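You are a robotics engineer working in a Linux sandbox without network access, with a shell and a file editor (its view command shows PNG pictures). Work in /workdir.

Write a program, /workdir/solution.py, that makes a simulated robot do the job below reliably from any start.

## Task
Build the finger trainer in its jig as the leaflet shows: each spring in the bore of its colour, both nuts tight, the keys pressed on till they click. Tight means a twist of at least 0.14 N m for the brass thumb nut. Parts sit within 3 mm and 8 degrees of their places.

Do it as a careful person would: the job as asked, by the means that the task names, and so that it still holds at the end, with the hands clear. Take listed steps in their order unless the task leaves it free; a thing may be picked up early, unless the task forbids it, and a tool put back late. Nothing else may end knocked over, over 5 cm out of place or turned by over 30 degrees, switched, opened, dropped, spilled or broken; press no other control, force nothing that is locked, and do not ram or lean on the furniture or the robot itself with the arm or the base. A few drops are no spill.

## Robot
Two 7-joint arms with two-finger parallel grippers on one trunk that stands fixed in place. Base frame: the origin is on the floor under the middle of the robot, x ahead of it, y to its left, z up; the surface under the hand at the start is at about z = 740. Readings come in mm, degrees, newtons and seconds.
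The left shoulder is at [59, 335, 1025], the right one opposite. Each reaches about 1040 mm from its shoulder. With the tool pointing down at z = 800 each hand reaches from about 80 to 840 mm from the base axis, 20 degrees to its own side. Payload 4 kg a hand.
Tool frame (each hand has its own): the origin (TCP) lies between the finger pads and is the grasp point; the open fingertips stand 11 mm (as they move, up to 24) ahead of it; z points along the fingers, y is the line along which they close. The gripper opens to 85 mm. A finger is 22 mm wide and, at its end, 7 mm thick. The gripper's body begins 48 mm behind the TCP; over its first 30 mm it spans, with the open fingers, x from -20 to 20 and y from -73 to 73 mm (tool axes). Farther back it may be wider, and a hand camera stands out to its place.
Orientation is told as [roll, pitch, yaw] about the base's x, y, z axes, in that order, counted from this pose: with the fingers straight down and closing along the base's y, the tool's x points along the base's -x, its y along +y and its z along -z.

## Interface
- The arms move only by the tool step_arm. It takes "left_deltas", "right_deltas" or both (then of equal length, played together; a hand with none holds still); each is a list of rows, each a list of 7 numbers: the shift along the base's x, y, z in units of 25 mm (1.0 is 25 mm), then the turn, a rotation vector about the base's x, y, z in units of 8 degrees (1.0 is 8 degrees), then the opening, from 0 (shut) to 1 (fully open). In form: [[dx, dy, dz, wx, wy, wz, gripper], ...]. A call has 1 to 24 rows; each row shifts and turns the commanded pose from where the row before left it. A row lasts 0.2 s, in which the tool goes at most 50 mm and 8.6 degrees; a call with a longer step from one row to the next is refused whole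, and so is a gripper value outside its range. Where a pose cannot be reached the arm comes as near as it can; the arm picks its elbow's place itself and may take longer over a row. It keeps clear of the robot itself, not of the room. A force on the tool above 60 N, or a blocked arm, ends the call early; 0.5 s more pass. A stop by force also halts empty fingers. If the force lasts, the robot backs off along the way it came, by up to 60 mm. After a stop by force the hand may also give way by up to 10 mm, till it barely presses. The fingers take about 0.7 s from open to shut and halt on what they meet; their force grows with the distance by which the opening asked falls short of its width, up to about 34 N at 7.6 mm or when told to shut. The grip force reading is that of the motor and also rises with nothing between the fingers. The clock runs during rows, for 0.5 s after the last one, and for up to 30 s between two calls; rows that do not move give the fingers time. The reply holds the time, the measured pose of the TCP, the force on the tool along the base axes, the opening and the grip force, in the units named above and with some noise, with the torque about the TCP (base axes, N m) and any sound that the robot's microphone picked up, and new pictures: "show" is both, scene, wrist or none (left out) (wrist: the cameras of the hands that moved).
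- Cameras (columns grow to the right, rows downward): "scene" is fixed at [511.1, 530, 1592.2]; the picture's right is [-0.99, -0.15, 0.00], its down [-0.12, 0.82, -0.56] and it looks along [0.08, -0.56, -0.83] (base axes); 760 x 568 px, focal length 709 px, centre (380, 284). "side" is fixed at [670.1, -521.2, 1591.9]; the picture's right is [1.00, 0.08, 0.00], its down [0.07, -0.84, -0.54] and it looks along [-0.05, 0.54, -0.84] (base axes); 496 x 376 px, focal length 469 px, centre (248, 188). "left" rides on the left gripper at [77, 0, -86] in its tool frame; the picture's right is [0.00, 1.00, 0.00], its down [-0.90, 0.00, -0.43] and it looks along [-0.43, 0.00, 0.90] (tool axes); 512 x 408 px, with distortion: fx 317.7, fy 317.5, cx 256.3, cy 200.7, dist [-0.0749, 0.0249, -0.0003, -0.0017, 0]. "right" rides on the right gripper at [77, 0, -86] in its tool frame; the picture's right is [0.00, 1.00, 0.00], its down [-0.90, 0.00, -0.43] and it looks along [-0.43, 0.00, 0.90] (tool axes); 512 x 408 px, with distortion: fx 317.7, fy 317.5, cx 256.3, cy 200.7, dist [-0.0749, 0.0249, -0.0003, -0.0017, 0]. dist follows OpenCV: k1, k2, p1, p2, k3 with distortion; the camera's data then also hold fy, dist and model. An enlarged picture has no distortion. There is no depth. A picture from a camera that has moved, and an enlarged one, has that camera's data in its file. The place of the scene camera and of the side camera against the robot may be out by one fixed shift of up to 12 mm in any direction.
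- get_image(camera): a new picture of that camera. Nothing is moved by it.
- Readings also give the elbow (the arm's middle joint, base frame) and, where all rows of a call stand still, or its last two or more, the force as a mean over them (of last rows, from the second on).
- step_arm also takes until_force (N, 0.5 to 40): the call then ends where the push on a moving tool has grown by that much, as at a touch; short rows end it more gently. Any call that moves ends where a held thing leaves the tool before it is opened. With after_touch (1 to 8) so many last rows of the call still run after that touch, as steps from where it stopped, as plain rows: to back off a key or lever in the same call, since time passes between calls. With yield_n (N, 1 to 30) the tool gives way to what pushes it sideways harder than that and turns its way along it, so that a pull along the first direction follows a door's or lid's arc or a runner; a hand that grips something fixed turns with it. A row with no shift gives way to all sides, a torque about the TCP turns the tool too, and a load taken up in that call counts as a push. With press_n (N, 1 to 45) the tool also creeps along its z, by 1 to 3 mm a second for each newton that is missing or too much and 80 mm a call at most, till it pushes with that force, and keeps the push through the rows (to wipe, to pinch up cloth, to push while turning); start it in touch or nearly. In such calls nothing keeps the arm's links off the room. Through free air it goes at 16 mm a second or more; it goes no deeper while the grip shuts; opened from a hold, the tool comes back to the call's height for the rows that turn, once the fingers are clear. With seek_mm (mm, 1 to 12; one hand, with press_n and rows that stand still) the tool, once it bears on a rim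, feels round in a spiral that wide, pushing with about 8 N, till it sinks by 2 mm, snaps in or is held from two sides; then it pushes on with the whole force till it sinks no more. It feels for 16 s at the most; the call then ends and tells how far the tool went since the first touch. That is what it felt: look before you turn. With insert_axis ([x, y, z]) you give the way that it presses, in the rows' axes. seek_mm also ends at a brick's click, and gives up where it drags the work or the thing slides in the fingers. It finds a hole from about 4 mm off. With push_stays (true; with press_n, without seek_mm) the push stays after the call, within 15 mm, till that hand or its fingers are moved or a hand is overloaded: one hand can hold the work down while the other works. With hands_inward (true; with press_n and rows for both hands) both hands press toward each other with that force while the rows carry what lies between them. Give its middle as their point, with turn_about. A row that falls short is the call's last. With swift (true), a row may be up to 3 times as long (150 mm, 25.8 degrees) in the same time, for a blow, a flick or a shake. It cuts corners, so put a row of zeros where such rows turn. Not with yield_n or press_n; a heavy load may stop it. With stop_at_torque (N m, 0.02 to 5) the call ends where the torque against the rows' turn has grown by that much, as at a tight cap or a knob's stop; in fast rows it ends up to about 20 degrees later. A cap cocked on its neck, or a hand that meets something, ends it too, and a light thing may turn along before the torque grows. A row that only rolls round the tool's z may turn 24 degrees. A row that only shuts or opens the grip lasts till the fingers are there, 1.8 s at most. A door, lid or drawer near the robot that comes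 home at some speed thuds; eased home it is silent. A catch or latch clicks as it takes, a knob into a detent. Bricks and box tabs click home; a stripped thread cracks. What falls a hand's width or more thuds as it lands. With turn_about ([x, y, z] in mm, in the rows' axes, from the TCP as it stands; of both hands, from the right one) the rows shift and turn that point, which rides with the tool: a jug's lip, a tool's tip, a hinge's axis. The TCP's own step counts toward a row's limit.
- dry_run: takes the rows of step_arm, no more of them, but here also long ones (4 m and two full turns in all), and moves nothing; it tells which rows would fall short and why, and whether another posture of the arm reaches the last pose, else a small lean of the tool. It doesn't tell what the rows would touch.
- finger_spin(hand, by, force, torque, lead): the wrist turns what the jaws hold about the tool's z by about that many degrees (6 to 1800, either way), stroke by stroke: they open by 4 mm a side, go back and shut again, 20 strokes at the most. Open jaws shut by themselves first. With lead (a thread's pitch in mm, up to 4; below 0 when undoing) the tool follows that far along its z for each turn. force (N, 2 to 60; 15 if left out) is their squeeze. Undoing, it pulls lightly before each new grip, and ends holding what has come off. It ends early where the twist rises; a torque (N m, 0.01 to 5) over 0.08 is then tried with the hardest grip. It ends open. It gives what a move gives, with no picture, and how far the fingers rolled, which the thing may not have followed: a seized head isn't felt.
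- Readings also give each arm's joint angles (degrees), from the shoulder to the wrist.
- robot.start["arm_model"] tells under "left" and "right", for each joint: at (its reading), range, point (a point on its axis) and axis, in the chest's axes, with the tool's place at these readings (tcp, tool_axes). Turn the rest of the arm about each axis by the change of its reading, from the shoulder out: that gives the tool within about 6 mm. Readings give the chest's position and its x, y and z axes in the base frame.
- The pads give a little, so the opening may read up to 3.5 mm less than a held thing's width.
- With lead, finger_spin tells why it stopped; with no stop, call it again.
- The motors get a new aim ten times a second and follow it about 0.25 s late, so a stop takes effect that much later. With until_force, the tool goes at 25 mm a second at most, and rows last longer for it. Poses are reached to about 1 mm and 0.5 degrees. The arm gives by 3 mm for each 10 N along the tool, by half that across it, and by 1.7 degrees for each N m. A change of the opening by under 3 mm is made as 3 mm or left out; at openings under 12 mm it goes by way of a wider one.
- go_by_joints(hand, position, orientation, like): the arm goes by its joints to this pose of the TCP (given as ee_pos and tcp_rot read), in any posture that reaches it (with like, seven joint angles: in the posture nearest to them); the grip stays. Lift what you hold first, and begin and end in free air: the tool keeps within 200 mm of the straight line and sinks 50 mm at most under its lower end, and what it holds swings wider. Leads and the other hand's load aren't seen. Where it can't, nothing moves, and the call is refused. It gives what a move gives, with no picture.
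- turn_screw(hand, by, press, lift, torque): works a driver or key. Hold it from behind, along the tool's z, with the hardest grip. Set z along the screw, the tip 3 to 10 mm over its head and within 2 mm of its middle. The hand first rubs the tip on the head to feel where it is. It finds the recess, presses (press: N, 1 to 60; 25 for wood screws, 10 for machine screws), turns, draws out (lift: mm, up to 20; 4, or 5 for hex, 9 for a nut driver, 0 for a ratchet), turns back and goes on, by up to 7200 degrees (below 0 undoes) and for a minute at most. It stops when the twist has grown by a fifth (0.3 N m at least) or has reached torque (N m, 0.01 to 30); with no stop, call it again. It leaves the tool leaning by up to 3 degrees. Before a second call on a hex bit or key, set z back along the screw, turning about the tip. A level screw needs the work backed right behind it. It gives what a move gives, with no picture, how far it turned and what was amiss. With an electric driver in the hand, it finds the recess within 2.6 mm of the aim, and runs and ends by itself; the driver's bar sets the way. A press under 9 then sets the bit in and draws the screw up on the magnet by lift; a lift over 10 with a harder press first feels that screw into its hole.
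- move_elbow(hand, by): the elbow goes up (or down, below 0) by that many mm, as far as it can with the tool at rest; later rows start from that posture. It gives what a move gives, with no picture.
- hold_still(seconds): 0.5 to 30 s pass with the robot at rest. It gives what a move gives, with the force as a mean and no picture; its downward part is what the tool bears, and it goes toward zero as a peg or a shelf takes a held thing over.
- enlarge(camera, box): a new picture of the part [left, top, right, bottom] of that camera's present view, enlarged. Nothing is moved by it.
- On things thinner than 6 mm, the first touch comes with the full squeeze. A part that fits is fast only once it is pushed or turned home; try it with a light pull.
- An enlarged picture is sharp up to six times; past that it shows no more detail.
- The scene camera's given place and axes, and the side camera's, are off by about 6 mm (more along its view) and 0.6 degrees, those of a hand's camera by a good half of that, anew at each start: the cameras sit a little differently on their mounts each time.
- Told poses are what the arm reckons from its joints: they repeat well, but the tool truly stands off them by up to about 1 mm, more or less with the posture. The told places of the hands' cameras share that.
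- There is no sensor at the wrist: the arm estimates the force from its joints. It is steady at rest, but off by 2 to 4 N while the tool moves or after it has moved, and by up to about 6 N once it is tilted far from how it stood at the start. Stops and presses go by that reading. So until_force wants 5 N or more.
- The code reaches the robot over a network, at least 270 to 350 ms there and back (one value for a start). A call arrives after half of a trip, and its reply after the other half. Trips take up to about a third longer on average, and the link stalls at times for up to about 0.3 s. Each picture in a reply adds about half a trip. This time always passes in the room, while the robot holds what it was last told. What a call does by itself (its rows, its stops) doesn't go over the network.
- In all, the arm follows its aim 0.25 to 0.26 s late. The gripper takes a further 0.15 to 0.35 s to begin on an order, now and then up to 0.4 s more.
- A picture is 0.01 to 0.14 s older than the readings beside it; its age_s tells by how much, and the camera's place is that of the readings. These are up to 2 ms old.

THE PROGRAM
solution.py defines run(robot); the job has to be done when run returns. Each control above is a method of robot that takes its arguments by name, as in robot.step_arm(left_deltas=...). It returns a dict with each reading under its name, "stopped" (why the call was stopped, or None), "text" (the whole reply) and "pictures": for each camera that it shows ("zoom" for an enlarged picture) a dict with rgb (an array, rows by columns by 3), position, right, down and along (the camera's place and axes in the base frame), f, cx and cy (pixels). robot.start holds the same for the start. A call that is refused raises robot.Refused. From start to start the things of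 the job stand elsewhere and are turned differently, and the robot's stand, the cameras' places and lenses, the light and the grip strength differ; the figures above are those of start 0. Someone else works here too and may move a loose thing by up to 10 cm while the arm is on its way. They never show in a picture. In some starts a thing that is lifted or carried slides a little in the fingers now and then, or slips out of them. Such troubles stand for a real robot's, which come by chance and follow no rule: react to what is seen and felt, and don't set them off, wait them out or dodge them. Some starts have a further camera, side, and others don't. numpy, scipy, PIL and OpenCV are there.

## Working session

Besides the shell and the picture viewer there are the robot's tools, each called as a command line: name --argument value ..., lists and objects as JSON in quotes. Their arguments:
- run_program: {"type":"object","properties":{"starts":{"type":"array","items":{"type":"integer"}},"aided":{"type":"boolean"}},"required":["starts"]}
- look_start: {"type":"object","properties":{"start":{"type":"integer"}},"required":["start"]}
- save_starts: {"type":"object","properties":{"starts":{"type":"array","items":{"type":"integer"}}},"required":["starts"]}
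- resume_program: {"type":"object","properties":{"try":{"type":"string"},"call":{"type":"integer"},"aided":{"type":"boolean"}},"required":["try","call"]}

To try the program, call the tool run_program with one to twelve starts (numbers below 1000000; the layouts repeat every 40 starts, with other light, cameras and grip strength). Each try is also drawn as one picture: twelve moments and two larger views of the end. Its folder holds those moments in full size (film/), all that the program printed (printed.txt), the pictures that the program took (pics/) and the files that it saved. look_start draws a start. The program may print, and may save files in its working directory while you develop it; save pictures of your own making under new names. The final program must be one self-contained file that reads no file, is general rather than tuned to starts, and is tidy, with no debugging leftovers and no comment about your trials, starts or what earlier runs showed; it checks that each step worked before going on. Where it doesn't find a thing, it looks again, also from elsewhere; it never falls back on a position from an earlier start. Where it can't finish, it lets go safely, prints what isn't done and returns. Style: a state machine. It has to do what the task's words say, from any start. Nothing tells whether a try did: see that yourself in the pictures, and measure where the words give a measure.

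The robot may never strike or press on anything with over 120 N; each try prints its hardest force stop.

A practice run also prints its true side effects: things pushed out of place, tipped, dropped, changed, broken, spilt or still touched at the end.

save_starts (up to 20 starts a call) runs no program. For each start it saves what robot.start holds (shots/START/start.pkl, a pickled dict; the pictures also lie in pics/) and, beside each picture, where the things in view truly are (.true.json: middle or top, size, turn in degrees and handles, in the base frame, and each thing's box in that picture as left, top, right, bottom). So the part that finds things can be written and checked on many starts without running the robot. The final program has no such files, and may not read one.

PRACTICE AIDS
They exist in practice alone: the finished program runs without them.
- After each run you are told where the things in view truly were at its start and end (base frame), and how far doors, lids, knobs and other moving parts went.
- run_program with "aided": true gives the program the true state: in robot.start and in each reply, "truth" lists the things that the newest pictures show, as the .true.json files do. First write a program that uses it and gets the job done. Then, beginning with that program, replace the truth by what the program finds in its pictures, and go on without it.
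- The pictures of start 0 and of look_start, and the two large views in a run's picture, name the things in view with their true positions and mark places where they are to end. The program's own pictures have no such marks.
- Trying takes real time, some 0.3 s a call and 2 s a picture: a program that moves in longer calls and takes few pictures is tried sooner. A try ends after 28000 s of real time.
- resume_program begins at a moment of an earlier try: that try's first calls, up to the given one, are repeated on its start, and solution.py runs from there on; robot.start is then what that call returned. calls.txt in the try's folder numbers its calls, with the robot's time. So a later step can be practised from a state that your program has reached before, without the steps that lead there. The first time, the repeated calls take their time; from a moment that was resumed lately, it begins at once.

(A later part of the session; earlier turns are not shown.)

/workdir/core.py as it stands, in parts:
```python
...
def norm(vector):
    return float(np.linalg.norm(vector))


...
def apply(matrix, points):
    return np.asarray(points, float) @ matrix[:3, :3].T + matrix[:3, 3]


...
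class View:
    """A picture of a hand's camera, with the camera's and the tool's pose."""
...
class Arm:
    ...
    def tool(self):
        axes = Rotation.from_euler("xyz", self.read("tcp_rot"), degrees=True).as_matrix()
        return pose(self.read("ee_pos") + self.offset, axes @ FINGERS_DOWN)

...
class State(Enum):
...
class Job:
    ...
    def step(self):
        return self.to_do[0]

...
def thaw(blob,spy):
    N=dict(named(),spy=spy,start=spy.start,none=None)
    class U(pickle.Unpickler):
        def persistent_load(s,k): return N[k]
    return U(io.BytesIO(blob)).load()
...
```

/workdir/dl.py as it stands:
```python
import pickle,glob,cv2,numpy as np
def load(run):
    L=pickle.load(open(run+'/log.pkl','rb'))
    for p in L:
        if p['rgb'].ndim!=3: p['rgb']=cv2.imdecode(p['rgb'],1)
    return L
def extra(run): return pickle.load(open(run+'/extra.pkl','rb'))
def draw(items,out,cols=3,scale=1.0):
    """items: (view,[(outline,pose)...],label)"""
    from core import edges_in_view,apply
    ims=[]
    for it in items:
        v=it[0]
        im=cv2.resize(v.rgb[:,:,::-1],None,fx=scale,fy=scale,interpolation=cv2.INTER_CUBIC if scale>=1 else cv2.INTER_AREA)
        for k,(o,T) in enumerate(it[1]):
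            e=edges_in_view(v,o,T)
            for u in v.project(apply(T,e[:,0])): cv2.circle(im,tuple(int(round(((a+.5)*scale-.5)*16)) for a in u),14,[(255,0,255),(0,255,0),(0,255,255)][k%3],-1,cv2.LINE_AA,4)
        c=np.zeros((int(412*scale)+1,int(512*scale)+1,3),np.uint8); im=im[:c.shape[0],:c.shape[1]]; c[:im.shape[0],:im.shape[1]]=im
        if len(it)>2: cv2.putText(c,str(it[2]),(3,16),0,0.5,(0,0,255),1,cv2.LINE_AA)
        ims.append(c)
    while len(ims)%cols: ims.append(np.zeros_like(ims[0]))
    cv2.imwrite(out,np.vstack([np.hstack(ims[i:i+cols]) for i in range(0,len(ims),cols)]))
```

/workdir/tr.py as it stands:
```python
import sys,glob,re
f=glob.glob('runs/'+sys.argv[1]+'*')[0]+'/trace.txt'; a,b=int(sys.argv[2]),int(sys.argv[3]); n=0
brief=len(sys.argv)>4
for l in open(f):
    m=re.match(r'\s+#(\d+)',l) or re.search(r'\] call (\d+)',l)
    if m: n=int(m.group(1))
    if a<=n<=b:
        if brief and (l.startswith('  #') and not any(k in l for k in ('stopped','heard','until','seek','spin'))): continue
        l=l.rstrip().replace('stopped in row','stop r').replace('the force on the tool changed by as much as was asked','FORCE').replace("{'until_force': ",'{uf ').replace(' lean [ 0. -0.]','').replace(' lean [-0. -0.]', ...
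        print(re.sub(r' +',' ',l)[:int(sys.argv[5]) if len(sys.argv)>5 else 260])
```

View /workdir/view/a.png

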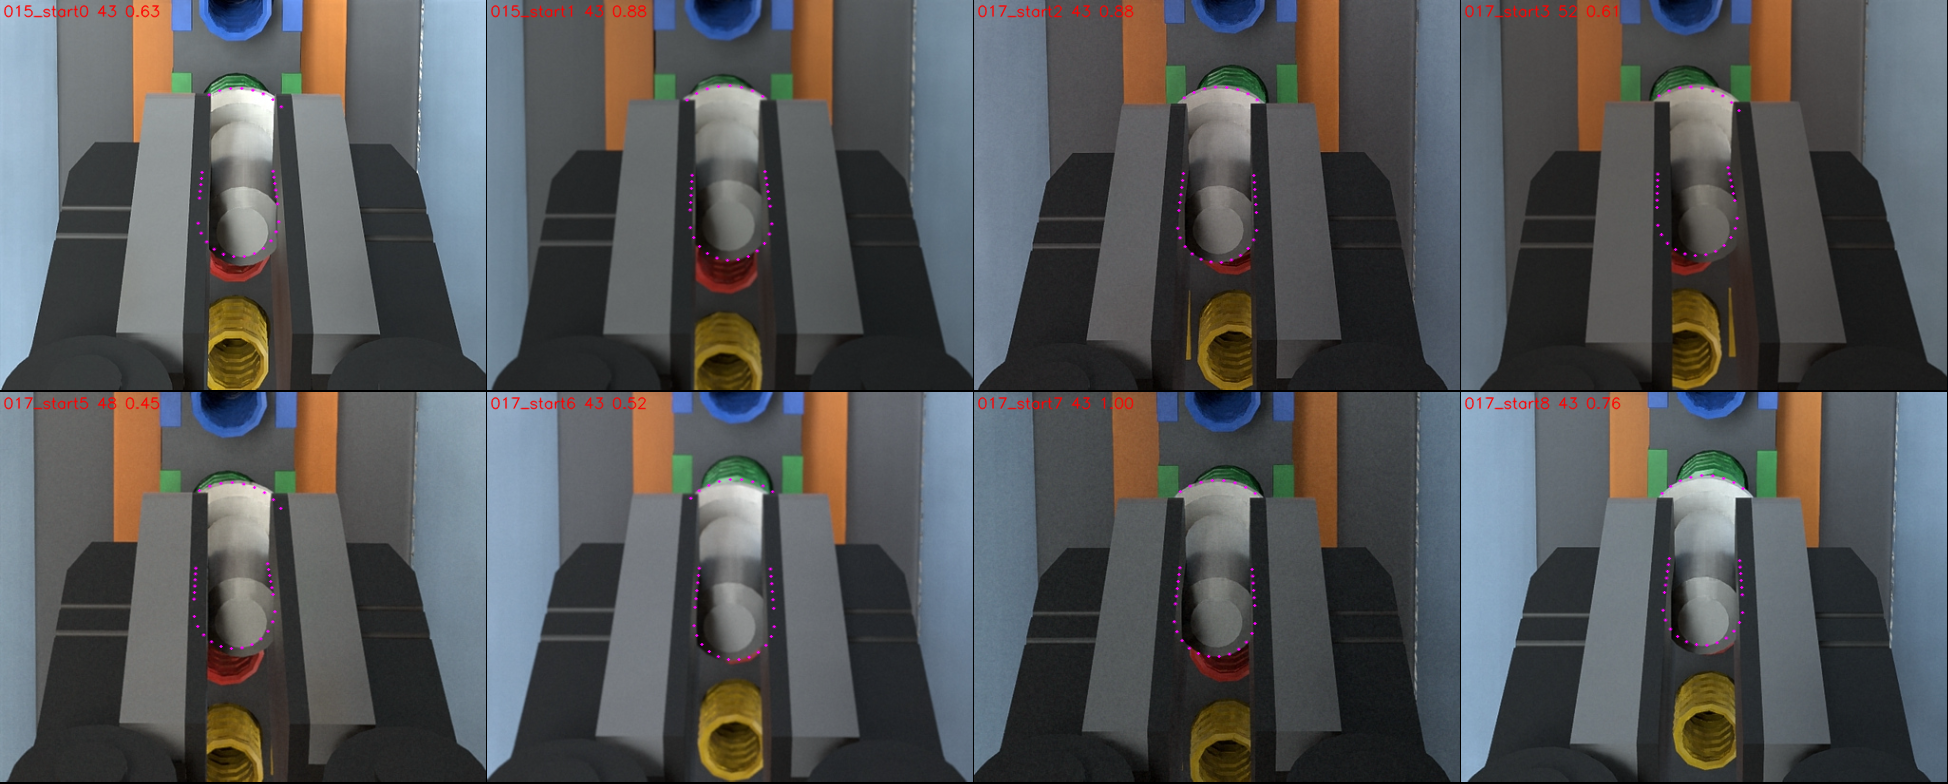

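```bash
cd /workdir && cat > slides.py <<'E'
import sys,glob,core,dl,pickle,numpy as np
from core import *
class Dummy: start=None
def carries(run):
    L=pickle.load(open(run+'/log.pkl','rb')); E=dl.extra(run)
    for n,b in sorted(E['states'].items()):
        try: job,st=thaw(b,Dummy())
        except Exception as e: continue
        if st is not State.AIM or job.visits[State.AIM]!=1 and False: continue
        pics=[p for p in L if p['call']>n and p['call']<=n+3 and p['tag'].startswith('aim')]
        if not pics or not pics[0].get('truth'): continue
        p=pics[0]; v=View(dict(p,rgb=np.zeros((8,8,3),np.uint8)),p['mount'],p['opening'])
        k=job.step.kind; T=v.tool@job.plan.hold; c=apply(T,[0,0,k.size[2]/2])
        ts=[t for t in p['truth'] if k.name in t['name']]
        if not ts: continue
        t=min(ts,key=lambda t:norm(np.array(t['centre'])-c))
        yield n,job,k,np.array(t['centre'])-c,t,T,v,p
if __name__=='__main__':
  for run in sorted(sum([glob.glob('runs/'+a+'*') for a in sys.argv[1:]],[])):
    print(run[5:],end=': ')
    for n,job,k,d,t,T,v,p in carries(run):
        if job.visits[State.AIM]>1: continue
        big=norm(d)>2.2 or t['tilt']>1
        print(f"{'**' if big else ''}{k.name[:3]}@{n}"+(f" {d.round(0)} t{t['tilt']}" if big else ''),end='; ')
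    print()
E
python3 slides.py 015 016 017; python3 tr.py 017_start8 148 162;  python3 tr.py 017_start2 150 177 | cut -c1-200
```

```text
015_start0: fra@27; blu@47; gre@69; red@86; yel@107; plu@128; plu@148; plu@165; plu@182; pla@203; 
015_start1: fra@25; blu@44; gre@64; red@84; yel@104; plu@124; plu@141; plu@161; plu@178; pla@204; 
016_start0: pla@203; nut@233; nut@252; key@343; key@365; key@401; key@422; 
017_start2: fra@25; blu@45; gre@65; red@85; yel@104; plu@124; plu@141; plu@159; plu@179; pla@205; nut@229; nut@257; key@319; key@343; key@373; key@399; 
017_start3: fra@25; blu@56; gre@73; red@91; yel@116; plu@136; plu@153; plu@177; plu@197; pla@218; nut@235; nut@255; key@312; key@340; key@364; key@388; 
017_start5: fra@27; blu@59; gre@79; red@99; yel@117; plu@137; plu@201; 
017_start6: fra@25; blu@44; gre@63; red@80; yel@98; plu@119; 
017_start7: fra@25; blu@44; gre@63; red@80; yel@98; plu@115; plu@135; plu@157; plu@177; pla@202; nut@222; nut@247; key@311; key@339; key@367; key@391; 
017_start8: fra@25; blu@47; gre@64; red@81; yel@98; plu@118; plu@138; 
 #148 220.6 l 12x [-77.3 354.2 32.7] -> [623, 355, 932.3] [0, 17.8, 90] F[-2.2, -0.1, 0] w17.7
 fit48 pic53 plunger [622.07 273.78 744.7 ] yaw -0.0 q0.93 marks 1.00
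 plan left [ 90. -18. 0.] flip 180 stretch 570 cpu 0.1
PICK [put a plunger on the red spring] call 150 t=221
 #151 223.7 l 6x [ -1.5 -75.3 -104.1] -> [620.9, 279.4, 828.2] [0, 17.8, 90] F[-0.5, 0.9, -0.2] w24.4
 fit49 pic54 plunger [622. 273.74 744.63] yaw 90.0 q0.88 marks 1.00
 #153 226.6 l 8x [ 0.1 -0. -32. ] {uf 8} -> [621.4, 279.3, 795.5] [0, 17.8, 90.1] F[-0.6, 1.5, -0.8] w24.4
 #154 228.3 l 1x [0. 0. 0.] -> [621.6, 279.3, 796] [0, 17.8, 90.1] F[-0.4, 1.5, -0.4] w8.1
 #155 229.7 l 3x [ 0. 0. 32.] -> [621.9, 280, 829.1] [-0.1, 17.8, 90] F[-1.2, 0.9, -1] w8.1
 TRUTH [([625, 325, 765], -94, 0), ([622, 275, 798], -94, 0), ([701, -12, 807], -95, 0), ([701, -34, 807], -95, 0)]
AIM [put a plunger on the red spring] call 155 t=230
 #156 232.9 l 12x [ 78.4 -255.9 71.6] -> [699.5, 23.8, 899.3] [0.1, 17.8, 90.1] F[-1.5, 0.8, -0.4] w0.0 stop r 12 (left hand): the held thing left the tool heard: thud
 TRUTH [([625, 325, 765], -94, 0), ([684, 118, 756], 153, 98), ([701, -12, 807], -95, 0), ([701, -34, 807], -95, 0)]
LOST [put a plunger on the red spring] call 156 t=233
 #157 234.5 l 1x [0. 0. 0.] -> [699.5, 23.7, 899.1] [0.1, 17.8, 90.1] F[-1.3, 0.4, -0.3] w23.9
 #158 236.2 l 4x [ 1. 74.5 33.5] -> [700.3, 98.3, 932.8] [0.1, 18, 90.1] F[-1.4, 0.5, -0.1] w23.9
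 TRUTH [([625, 325, 765], -94, 0), ([685, 120, 753], 122, 121), ([701, -12, 807], -95, 0), ([701, -34, 807], -95, 0)]
FIND [put a plunger on the red spring] call 159 t=236
 #160 238.9 l 7x [ 39.1 188.7 -0. ] -> [739.1, 287.3, 932.8] [0.1, 18, 90.1] F[-1.2, -0.2, -0.7] w23.9
FIND [put a plunger on the red spring] call 161 t=239
 #162 241.5 l 6x [-113. 117.6 -0. ] -> [625.9, 404.2, 933.2] [0, 18, 90.1] F[-1.5, 1.6, -0.6] w23.9
 fit50 pic58 plunger [626.1 323.51 744.7 ] yaw -0.0 q0.90 marks 0.96
 plan left [ 90. -18. -0.] flip 180 stretch 580 cpu 0.1
 #150 218.3 l 6x [-3.1 9.5 64. ] -> [697.6, -2.8, 908.5] [0.6, 11.3, 90.2] F[0.1, 0.4, 0.3] w17.6
CHECK [put a plunger on the green spring] call 150 t=218
 fit47 pic51 plunger [699.22 -9.93 786.78] yaw -90.3 q0.76 marks 1.00
 TRUTH [([602, 264, 765], -111, 0), ([584, 218, 765], -111, 0), ([699, -11, 807], -112, 0), ([700, -35, 807], -112, 0)]
NEXT_STEP [put a plunger on the green spring] call 151 t=218
FIND [put a plunger on the red spring] call 151 t=218
 #152 221.8 l 11x [-111.3 304.4 15.3] -> [585.2, 301, 924.3] [0.1, 17.9, 90.1] F[-1.2, 1.7, 0.3] w17.6
 fit48 pic53 plunger [583.91 219.47 744.32] yaw -0.0 q0.81 marks 1.00
 plan left [ 90. -18. 0.] flip 180 stretch 529 cpu 0.1
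PICK [put a plunger on the red spring] call 154 t=222
 #155 224.8 l 6x [ -1.3 -77.1 -96.3] -> [585.2, 223.8, 827.1] [0.2, 17.9, 90.1] F[-0.3, 1.7, 2.6] w23.7
 fit49 pic54 plunger [583.69 219.22 744.29] yaw 90.0 q0.81 marks 1.00
 #157 227.8 l 8x [ -0.3 -0.1 -31.8] {uf 8} -> [584.3, 223.7, 795] [0.2, 17.8, 90.1] F[-0.3, 1.1, 0.8] w23.7
 #158 229.4 l 1x [0. 0. 0.] -> [584.4, 223.7, 795.4] [-0.2, 18.2, 90] F[0.2, 1.6, 1] w8.0
 #159 230.8 l 3x [ 0. 0. 32.] -> [583.5, 223.7, 827.9] [-0.2, 18.2, 90] F[-0.2, 0.5, 0.4] w8.0
 TRUTH [([602, 264, 765], -111, 0), ([584, 218, 797], -111, 0), ([699, -11, 807], -112, 0), ([700, -35, 807], -112, 0)]
AIM [put a plunger on the red spring] call 159 t=231
 #160 233.8 l 11x [ 116.6 -200. 72.1] -> [701.1, 23.2, 899.1] [-0.3, 18.2, 90] F[-1.2, 1.4, 1.7] w8.0
 fit50 pic55 plunger [700.3 19.16 848.21] yaw 89.9 lean [-0. -0.1] q0.59
 fit51 pic55 plunger [700.84 21.09 838.26] yaw 89.9 lean [0. 3.4] q0.85
 hold change [-6.88 -0.13 8.36] [-0.07 3.46 -0.03]
 fit52 pic56 spring_top [699.34 11.39 758.8 ] yaw -90.3 q1.00
 TRUTH [([602, 264, 765], -111, 0), ([701, 18, 869], -111, 0), ([699, -11, 807], -112, 0), ([700, -35, 807], -112, 0)]
INSERT [put a plunger on the red spring] call 162 t=234
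 #163 236.1 l 1x [ -1.1 -13.5 -24.7] -> [700.2, 10.2, 875] [-0.4, 14.7, 89.6] F[-0.5, 1.1, 0.2] w8.0
 #164 237.3 l 2x [ -0.1 0. -12. ] -> [700.1, 9.9, 863.1] [-0.4, 14.8, 89.6] F[-1.3, 0.5, 1.8] w8.0
 #165 238.3 l 1x [-0.3 0.3 -0. ] -> [700.1, 9.8, 863.3] [-0.4, 14.8, 89.6] F[-1.2, 0.5, 2] w8.0
 #166 239.4 l 1x [-0.3 0.4 -0.2] -> [699.4, 10.9, 863.6] [-0.5, 14.8, 89.6] F[-1, 0.1, 1.7] w8.0
 #167 240.5 l 1x [ 0.2 -0.4 -0.4] -> [699.3, 10.6, 862.3] [-0.4, 14.8, 89.6] F[-0.5, -0.1, 1.4] w8.0
 #168 242.6 l 6x [ 0. 0. -16.3] {uf 7} -> [700, 9.9, 850.2] [-0.6, 15, 89.5] F[-1.6, -1.1, 6.8] w8.0
 held at [ 0.66 0.62 38.16]
 TRUTH [([602, 264, 765], -111, 0), ([700, 6, 819], -111, 3), ([699, -11, 807], -112, 0), ([700, -35, 807], -112, 0)]
RELEASE [put a plunger on the red spring] call 168 t=243
 #169 244.2 l 1x [0. 0. 0.] -> [699.9, 10.1, 850.1] [-0.6, 15, 89.5] F[-1.2, -0.7, 1.5] w17.6
 #170 246.0 l 5x [-0.2 8.3 59.9] -> [699.3, 18.6, 906.3] [0.1, 14.3, 90.2] F[-0.7, 0.3, 0.9] w17.6
CHECK [put a plunger on the red spring] call 170 t=246
 fit53 pic57 plunger [700.13 10.15 786.82] yaw -90.3 q0.57 marks 0.62
 TRUTH [([602, 264, 765], -111, 0), ([701, 27, 802], 5, 92), ([699, -11, 807], -112, 0), ([700, -35, 807], -112, 0)]
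NEXT_STEP [put a plunger on the red spring] call 171 t=246
FIND [put a plunger on the yellow spring] call 171 t=246
 #172 249.7 l 12x [-95.3 329.6 18.1] -> [603.8, 349.1, 924.2] [0, 18.5, 89.8] F[-1.3, 0.8, 0.7] w17.6
 fit54 pic59 plunger [601.66 265.96 744.32] yaw -0.0 q0.95 marks 1.00
 plan left [ 90. -18. 0.] flip 180 stretch 547 cpu 0.1
PICK [put a plunger on the yellow spring] call 174 t=250
 #175 252.8 l 6x [ -1.6 -77.8 -96.2] -> [602.4, 270.7, 827.3] [0, 18, 89.8] F[0, 1.7, 0.2] w23.7
 fit55 pic60 plunger [601.85 266.09 744.29] yaw 90.0 q0.81 marks 1.00
 #177 255.7 l 8x [ 0.2 0.2 -31.8] {uf 8} -> [602.4, 270.9, 796.2] [0.1, 18, 89.8] F[-0.5, 1.4, 2.2] w23.7
```

```bash
cd /workdir && cat > holds.py <<'E'
import sys,glob,re,numpy as np
for run in sorted(sum([glob.glob('runs/'+a+'*') for a in sys.argv[1:]],[])):
    out=[]; cur=None; first=False
    for l in open(run+'/trace.txt'):
        m=re.match(r'(\w+) \[(.*)\] call (\d+)',l)
        if m:
            if m.group(1)=='PICK': first=True
            cur=m.group(2); n=m.group(3)
        if 'hold change' in l and first:
            first=False; v=[float(x) for x in re.findall(r'-?\d+\.?\d*',l)]
            k=[w for w in ('plunger','key','nut','plate','spring','frame') if w in cur][0]
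            out.append(f"{k[:3]} {v[0]:.1f},{v[2]:.1f},{v[4]:.0f}°")
    print(run[5:],' | '.join(out))
E
python3 holds.py 015 016 017; grep -l "left the tool" runs/*/trace.txt; for s in 2 7; do python3 tr.py 017_start$s 236 250 | grep -A8 ^PICK | cut -c1-160;  done
```

```text
015_start0 fra -0.1,-1.0,-0° | spr -0.4,-0.7,0° | spr -0.2,-0.7,1° | spr 0.1,-0.7,0° | spr -0.0,-0.4,1° | plu 0.1,0.2,-2° | plu 0.2,0.5,-3° | plu 0.5,0.5,-0° | plu 0.1,0.4,-2° | pla -0.0,-0.8,-0°
015_start1 fra -0.3,0.4,-0° | spr 0.1,-0.4,0° | spr 0.0,-0.2,0° | spr 0.5,-0.3,0° | spr 0.4,-0.4,0° | plu -0.1,0.2,-1° | plu -0.1,0.1,-0° | plu 0.1,0.2,-1° | plu 0.3,0.3,-0° | pla -0.3,-1.1,-0°
016_start0 pla -0.4,0.1,-1° | nut 0.3,-0.7,1° | nut 0.6,-0.2,0° | key -0.1,-0.3,2° | key 0.2,-0.3,2° | key 0.1,-0.4,2° | key -0.1,-0.2,1°
017_start2 fra 0.2,-0.2,-1° | spr 0.4,-0.4,0° | spr 0.1,-0.2,0° | spr 0.2,-0.3,0° | spr 0.4,-0.5,0° | plu 0.0,0.1,-1° | plu -7.1,6.7,7° | plu -6.9,8.4,3° | plu 3.3,9.3,-20° | pla -0.0,0.1,-1° | nut 0.1,-1.0,2° | nut 0.3,-0.5,0° | key 0.4,-0.3,2° | key 0.2,-0.5,2° | key -0.3,-0.8,2° | key 0.0,-0.6,2°
017_start3 fra -0.0,-0.4,0° | spr -0.0,-0.4,0° | spr 0.0,-0.4,0° | spr 0.3,-0.2,-0° | spr 0.1,-0.6,0° | plu 0.1,0.3,-2° | plu 0.0,0.2,-2° | plu 3.8,7.7,-16° | plu 0.1,0.3,-2° | pla -0.1,-0.7,0° | nut 0.3,-0.2,1° | nut 0.0,-0.2,0° | key 0.4,-0.0,2° | key -0.1,-0.2,2° | key -0.2,-0.4,2° | key -0.1,-0.2,2°
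017_start5 fra -0.2,-0.3,-0° | spr -0.1,-0.6,0° | spr -0.2,-0.7,0° | spr -0.1,-0.5,0° | spr -0.2,-0.9,0° | plu 3.0,8.0,-19° | plu 0.1,0.2,-2° | plu 2.5,9.9,-19° | plu 0.0,0.2,-1°
017_start6 fra 0.1,0.1,-1° | spr -0.2,-0.5,1° | spr -0.4,-0.4,0° | spr -0.3,-0.5,0° | spr -0.2,-0.5,1° | plu 0.3,8.6,-14°
017_start7 fra -0.5,-0.5,-0° | spr 0.3,-0.5,0° | spr 0.3,-0.3,0° | spr 0.9,0.3,1° | spr 0.1,-0.3,1° | plu -0.2,-0.1,-0° | plu -0.0,0.1,-0° | plu -0.2,0.0,-0° | plu -0.0,0.2,-0° | pla -0.0,-0.6,-0° | nut -0.6,-0.9,2° | nut -0.2,-0.3,0° | key -0.1,-0.5,1° | key -0.3,-0.6,1° | key -0.2,-0.3,1° | key -0.0,-0.1,2°
017_start8 fra -0.3,-0.1,-0° | spr -0.2,-1.0,0° | spr -0.1,-0.4,0° | spr -0.2,-0.2,1° | spr -0.2,-1.0,0° | plu 0.3,0.5,-2° | plu -0.0,0.4,-2° | plu 0.2,0.6,-2°
runs/017_start8/trace.txt
PICK [put on the nut at the round end] call 247 t=367
 #248 369.9 r 7x [ -1.3 68.9 -118.3] -> [729.5, -311.9, 805.5] [-0.1, 18, -90.1] F[1.1, -1.2, -0.9] w32.1
 fit77 pic84 nut [ 729.55 -306.18 740.3 ] yaw -90.0 q1.00 marks 0.42
 TRUTH [([700, 65, 826], -67, 0), ([729, -307, 752], -124, 0)]
FIND [put on the nut at the round end] call 249 t=370
 #250 372.6 r 7x [ 0.2 -70.5 118.4] -> [729.5, -382.1, 924.4] [-0.1, 18, -90.1] F[0.8, -1.3, 0.7] w32.1
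 fit78 pic86 nut [ 729.89 -305.68 740.23] yaw 0.0 q0.96 marks 1.00
 plan right [-120. -18. -0.] flip 0 stretch 624 cpu 0.1
PICK [put on the nut at the round end] call 237 t=363
 #238 366.4 r 7x [ 39.8 67.3 -111.7] -> [766.7, -335.6, 806.5] [-0.2, 18.1, -104.9] F[0.2, -0.5, 1.2] w32.0
 fit72 pic81 nut [ 767.45 -329.34 740.16] yaw -105.0 q0.98 marks 0.50
 TRUTH [([701, 66, 826], -69, 0), ([767, -329, 752], -89, 0)]
FIND [put on the nut at the round end] call 239 t=366
 #240 369.2 r 7x [-39.8 -66.9 112.1] -> [726.5, -402.4, 919.4] [0.2, 18.1, -89.9] F[0.8, -0.1, 0.3] w32.0
 fit73 pic83 nut [ 767.84 -329.23 740.19] yaw -0.0 q0.91 marks 1.00
 plan right [-135. -18. -0.] flip 0 stretch 643 cpu 0.1
PICK [put on the nut at the round end] call 242 t=369
 #243 373.1 r 10x [ 36.8 68.6 -112.1] -> [763, -333.9, 807.3] [-0.2, 18.1, -135] F[-0.3, -1.7, -0.2] w32.0
 fit74 pic84 nut [ 767.64 -329.27 740.19] yaw -135.0 q0.98 marks 1.00
 #245 376.0 r 8x [ -0.1 0. -32.1] {uf 8} -> [763.3, -333.7, 774.5] [-0.2, 18.1, -135] F[0.1, 0.6, 0.2] w32.0
 #246 377.4 r 1x [0. 0. 0.] -> [763.2, -333.7, 774.7] [-0.2, 18.1, -135] F[0.2, 0.6, 0.7] w18.7
 #247 378.8 r 3x [ 0. 0. 32.] -> [763.3, -333.8, 807.4] [-0.2, 18.1, -135] F[0, -0.3, -1.5] w18.7
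 TRUTH [([701, 66, 826], -69, 0), ([767, -329, 784], -89, 0)]
AIM [put on the nut at the round end] call 247 t=379
 #248 382.0 r 12x [-63.9 252.6 98.1] -> [699, -80.2, 905.4] [-0.1, 18.1, -90.2] F[0, -1.4, -0.3] w18.7
```

```bash
cd /workdir && python3 - <<'E'
import dl
L=dl.load('runs/017_start8')
print([(i,p['tag'][:6],'Z' if 'dist' not in p or not any(p['dist']) else '') for i,p in enumerate(L) if i>=55])
E
python3 lm.py 017_start8 "range(55,103)" -c 8 -s 0.48
```

```text
[(55, 'lost p', ''), (56, 'find p', ''), (57, 'find p', ''), (58, 'find p', 'Z'), (59, 'pick p', 'Z'), (60, 'aim pl', 'Z'), (61, 'aim pl', 'Z'), (62, 'check ', 'Z'), (63, 'search', ''), (64, 'search', ''), (65, 'find p', ''), (66, 'find p', 'Z'), (67, 'find p', ''), (68, 'search', ''), (69, 'search', ''), (70, 'search', ''), (71, 'search', ''), (72, 'find p', ''), (73, 'find p', 'Z'), (74, 'find p', ''), (75, 'find p', 'Z'), (76, 'find p', ''), (77, 'find p', 'Z'), (78, 'find p', ''), (79, 'find p', 'Z'), (80, 'find p', ''), (81, 'find p', 'Z'), (82, 'find p', ''), (83, 'find p', 'Z'), (84, 'find p', ''), (85, 'find p', 'Z'), (86, 'find p', ''), (87, 'search', ''), (88, 'search', ''), (89, 'search', ''), (90, 'search', ''), (91, 'search', ''), (92, 'search', ''), (93, 'find p', ''), (94, 'find p', 'Z'), (95, 'find p', ''), (96, 'find p', 'Z'), (97, 'find p', ''), (98, 'find p', 'Z'), (99, 'find p', ''), (100, 'find p', ''), (101, 'find p', 'Z'), (102, 'pick p', 'Z'), (103, 'find p', ''), (104, 'find p', 'Z'), (105, 'find p', ''), (106, 'find p', 'Z'), (107, 'search', ''), (108, 'search', ''), (109, 'find p', ''), (110, 'find p', 'Z'), (111, 'find p', ''), (112, 'search', ''), (113, 'search', ''), (114, 'find p', ''), (115, 'search', ''), (116, 'search', ''), (117, 'find p', ''), (118, 'find p', 'Z'),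 (119, 'find p', ''), (120, 'find p', 'Z'), (121, 'find p', ''), (122, 'find p', 'Z'), (123, 'find p', ''), (124, 'find p', 'Z'), (125, 'find p', ''), (126, 'find p', 'Z'), (127, 'pick p', 'Z'), (128, 'find p', ''), (129, 'find p', 'Z'), (130, 'find p', ''), (131, 'find p', 'Z'), (132, 'find p', ''), (133, 'find p', 'Z'), (134, 'find p', '')]
[55, 56, 57, 58, 59, 60, 61, 62, 63, 64, 65, 66, 67, 68, 69, 70, 71, 72, 73, 74, 75, 76, 77, 78, 79, 80, 81, 82, 83, 84, 85, 86, 87, 88, 89, 90, 91, 92, 93, 94, 95, 96, 97, 98, 99, 100, 101, 102]
```

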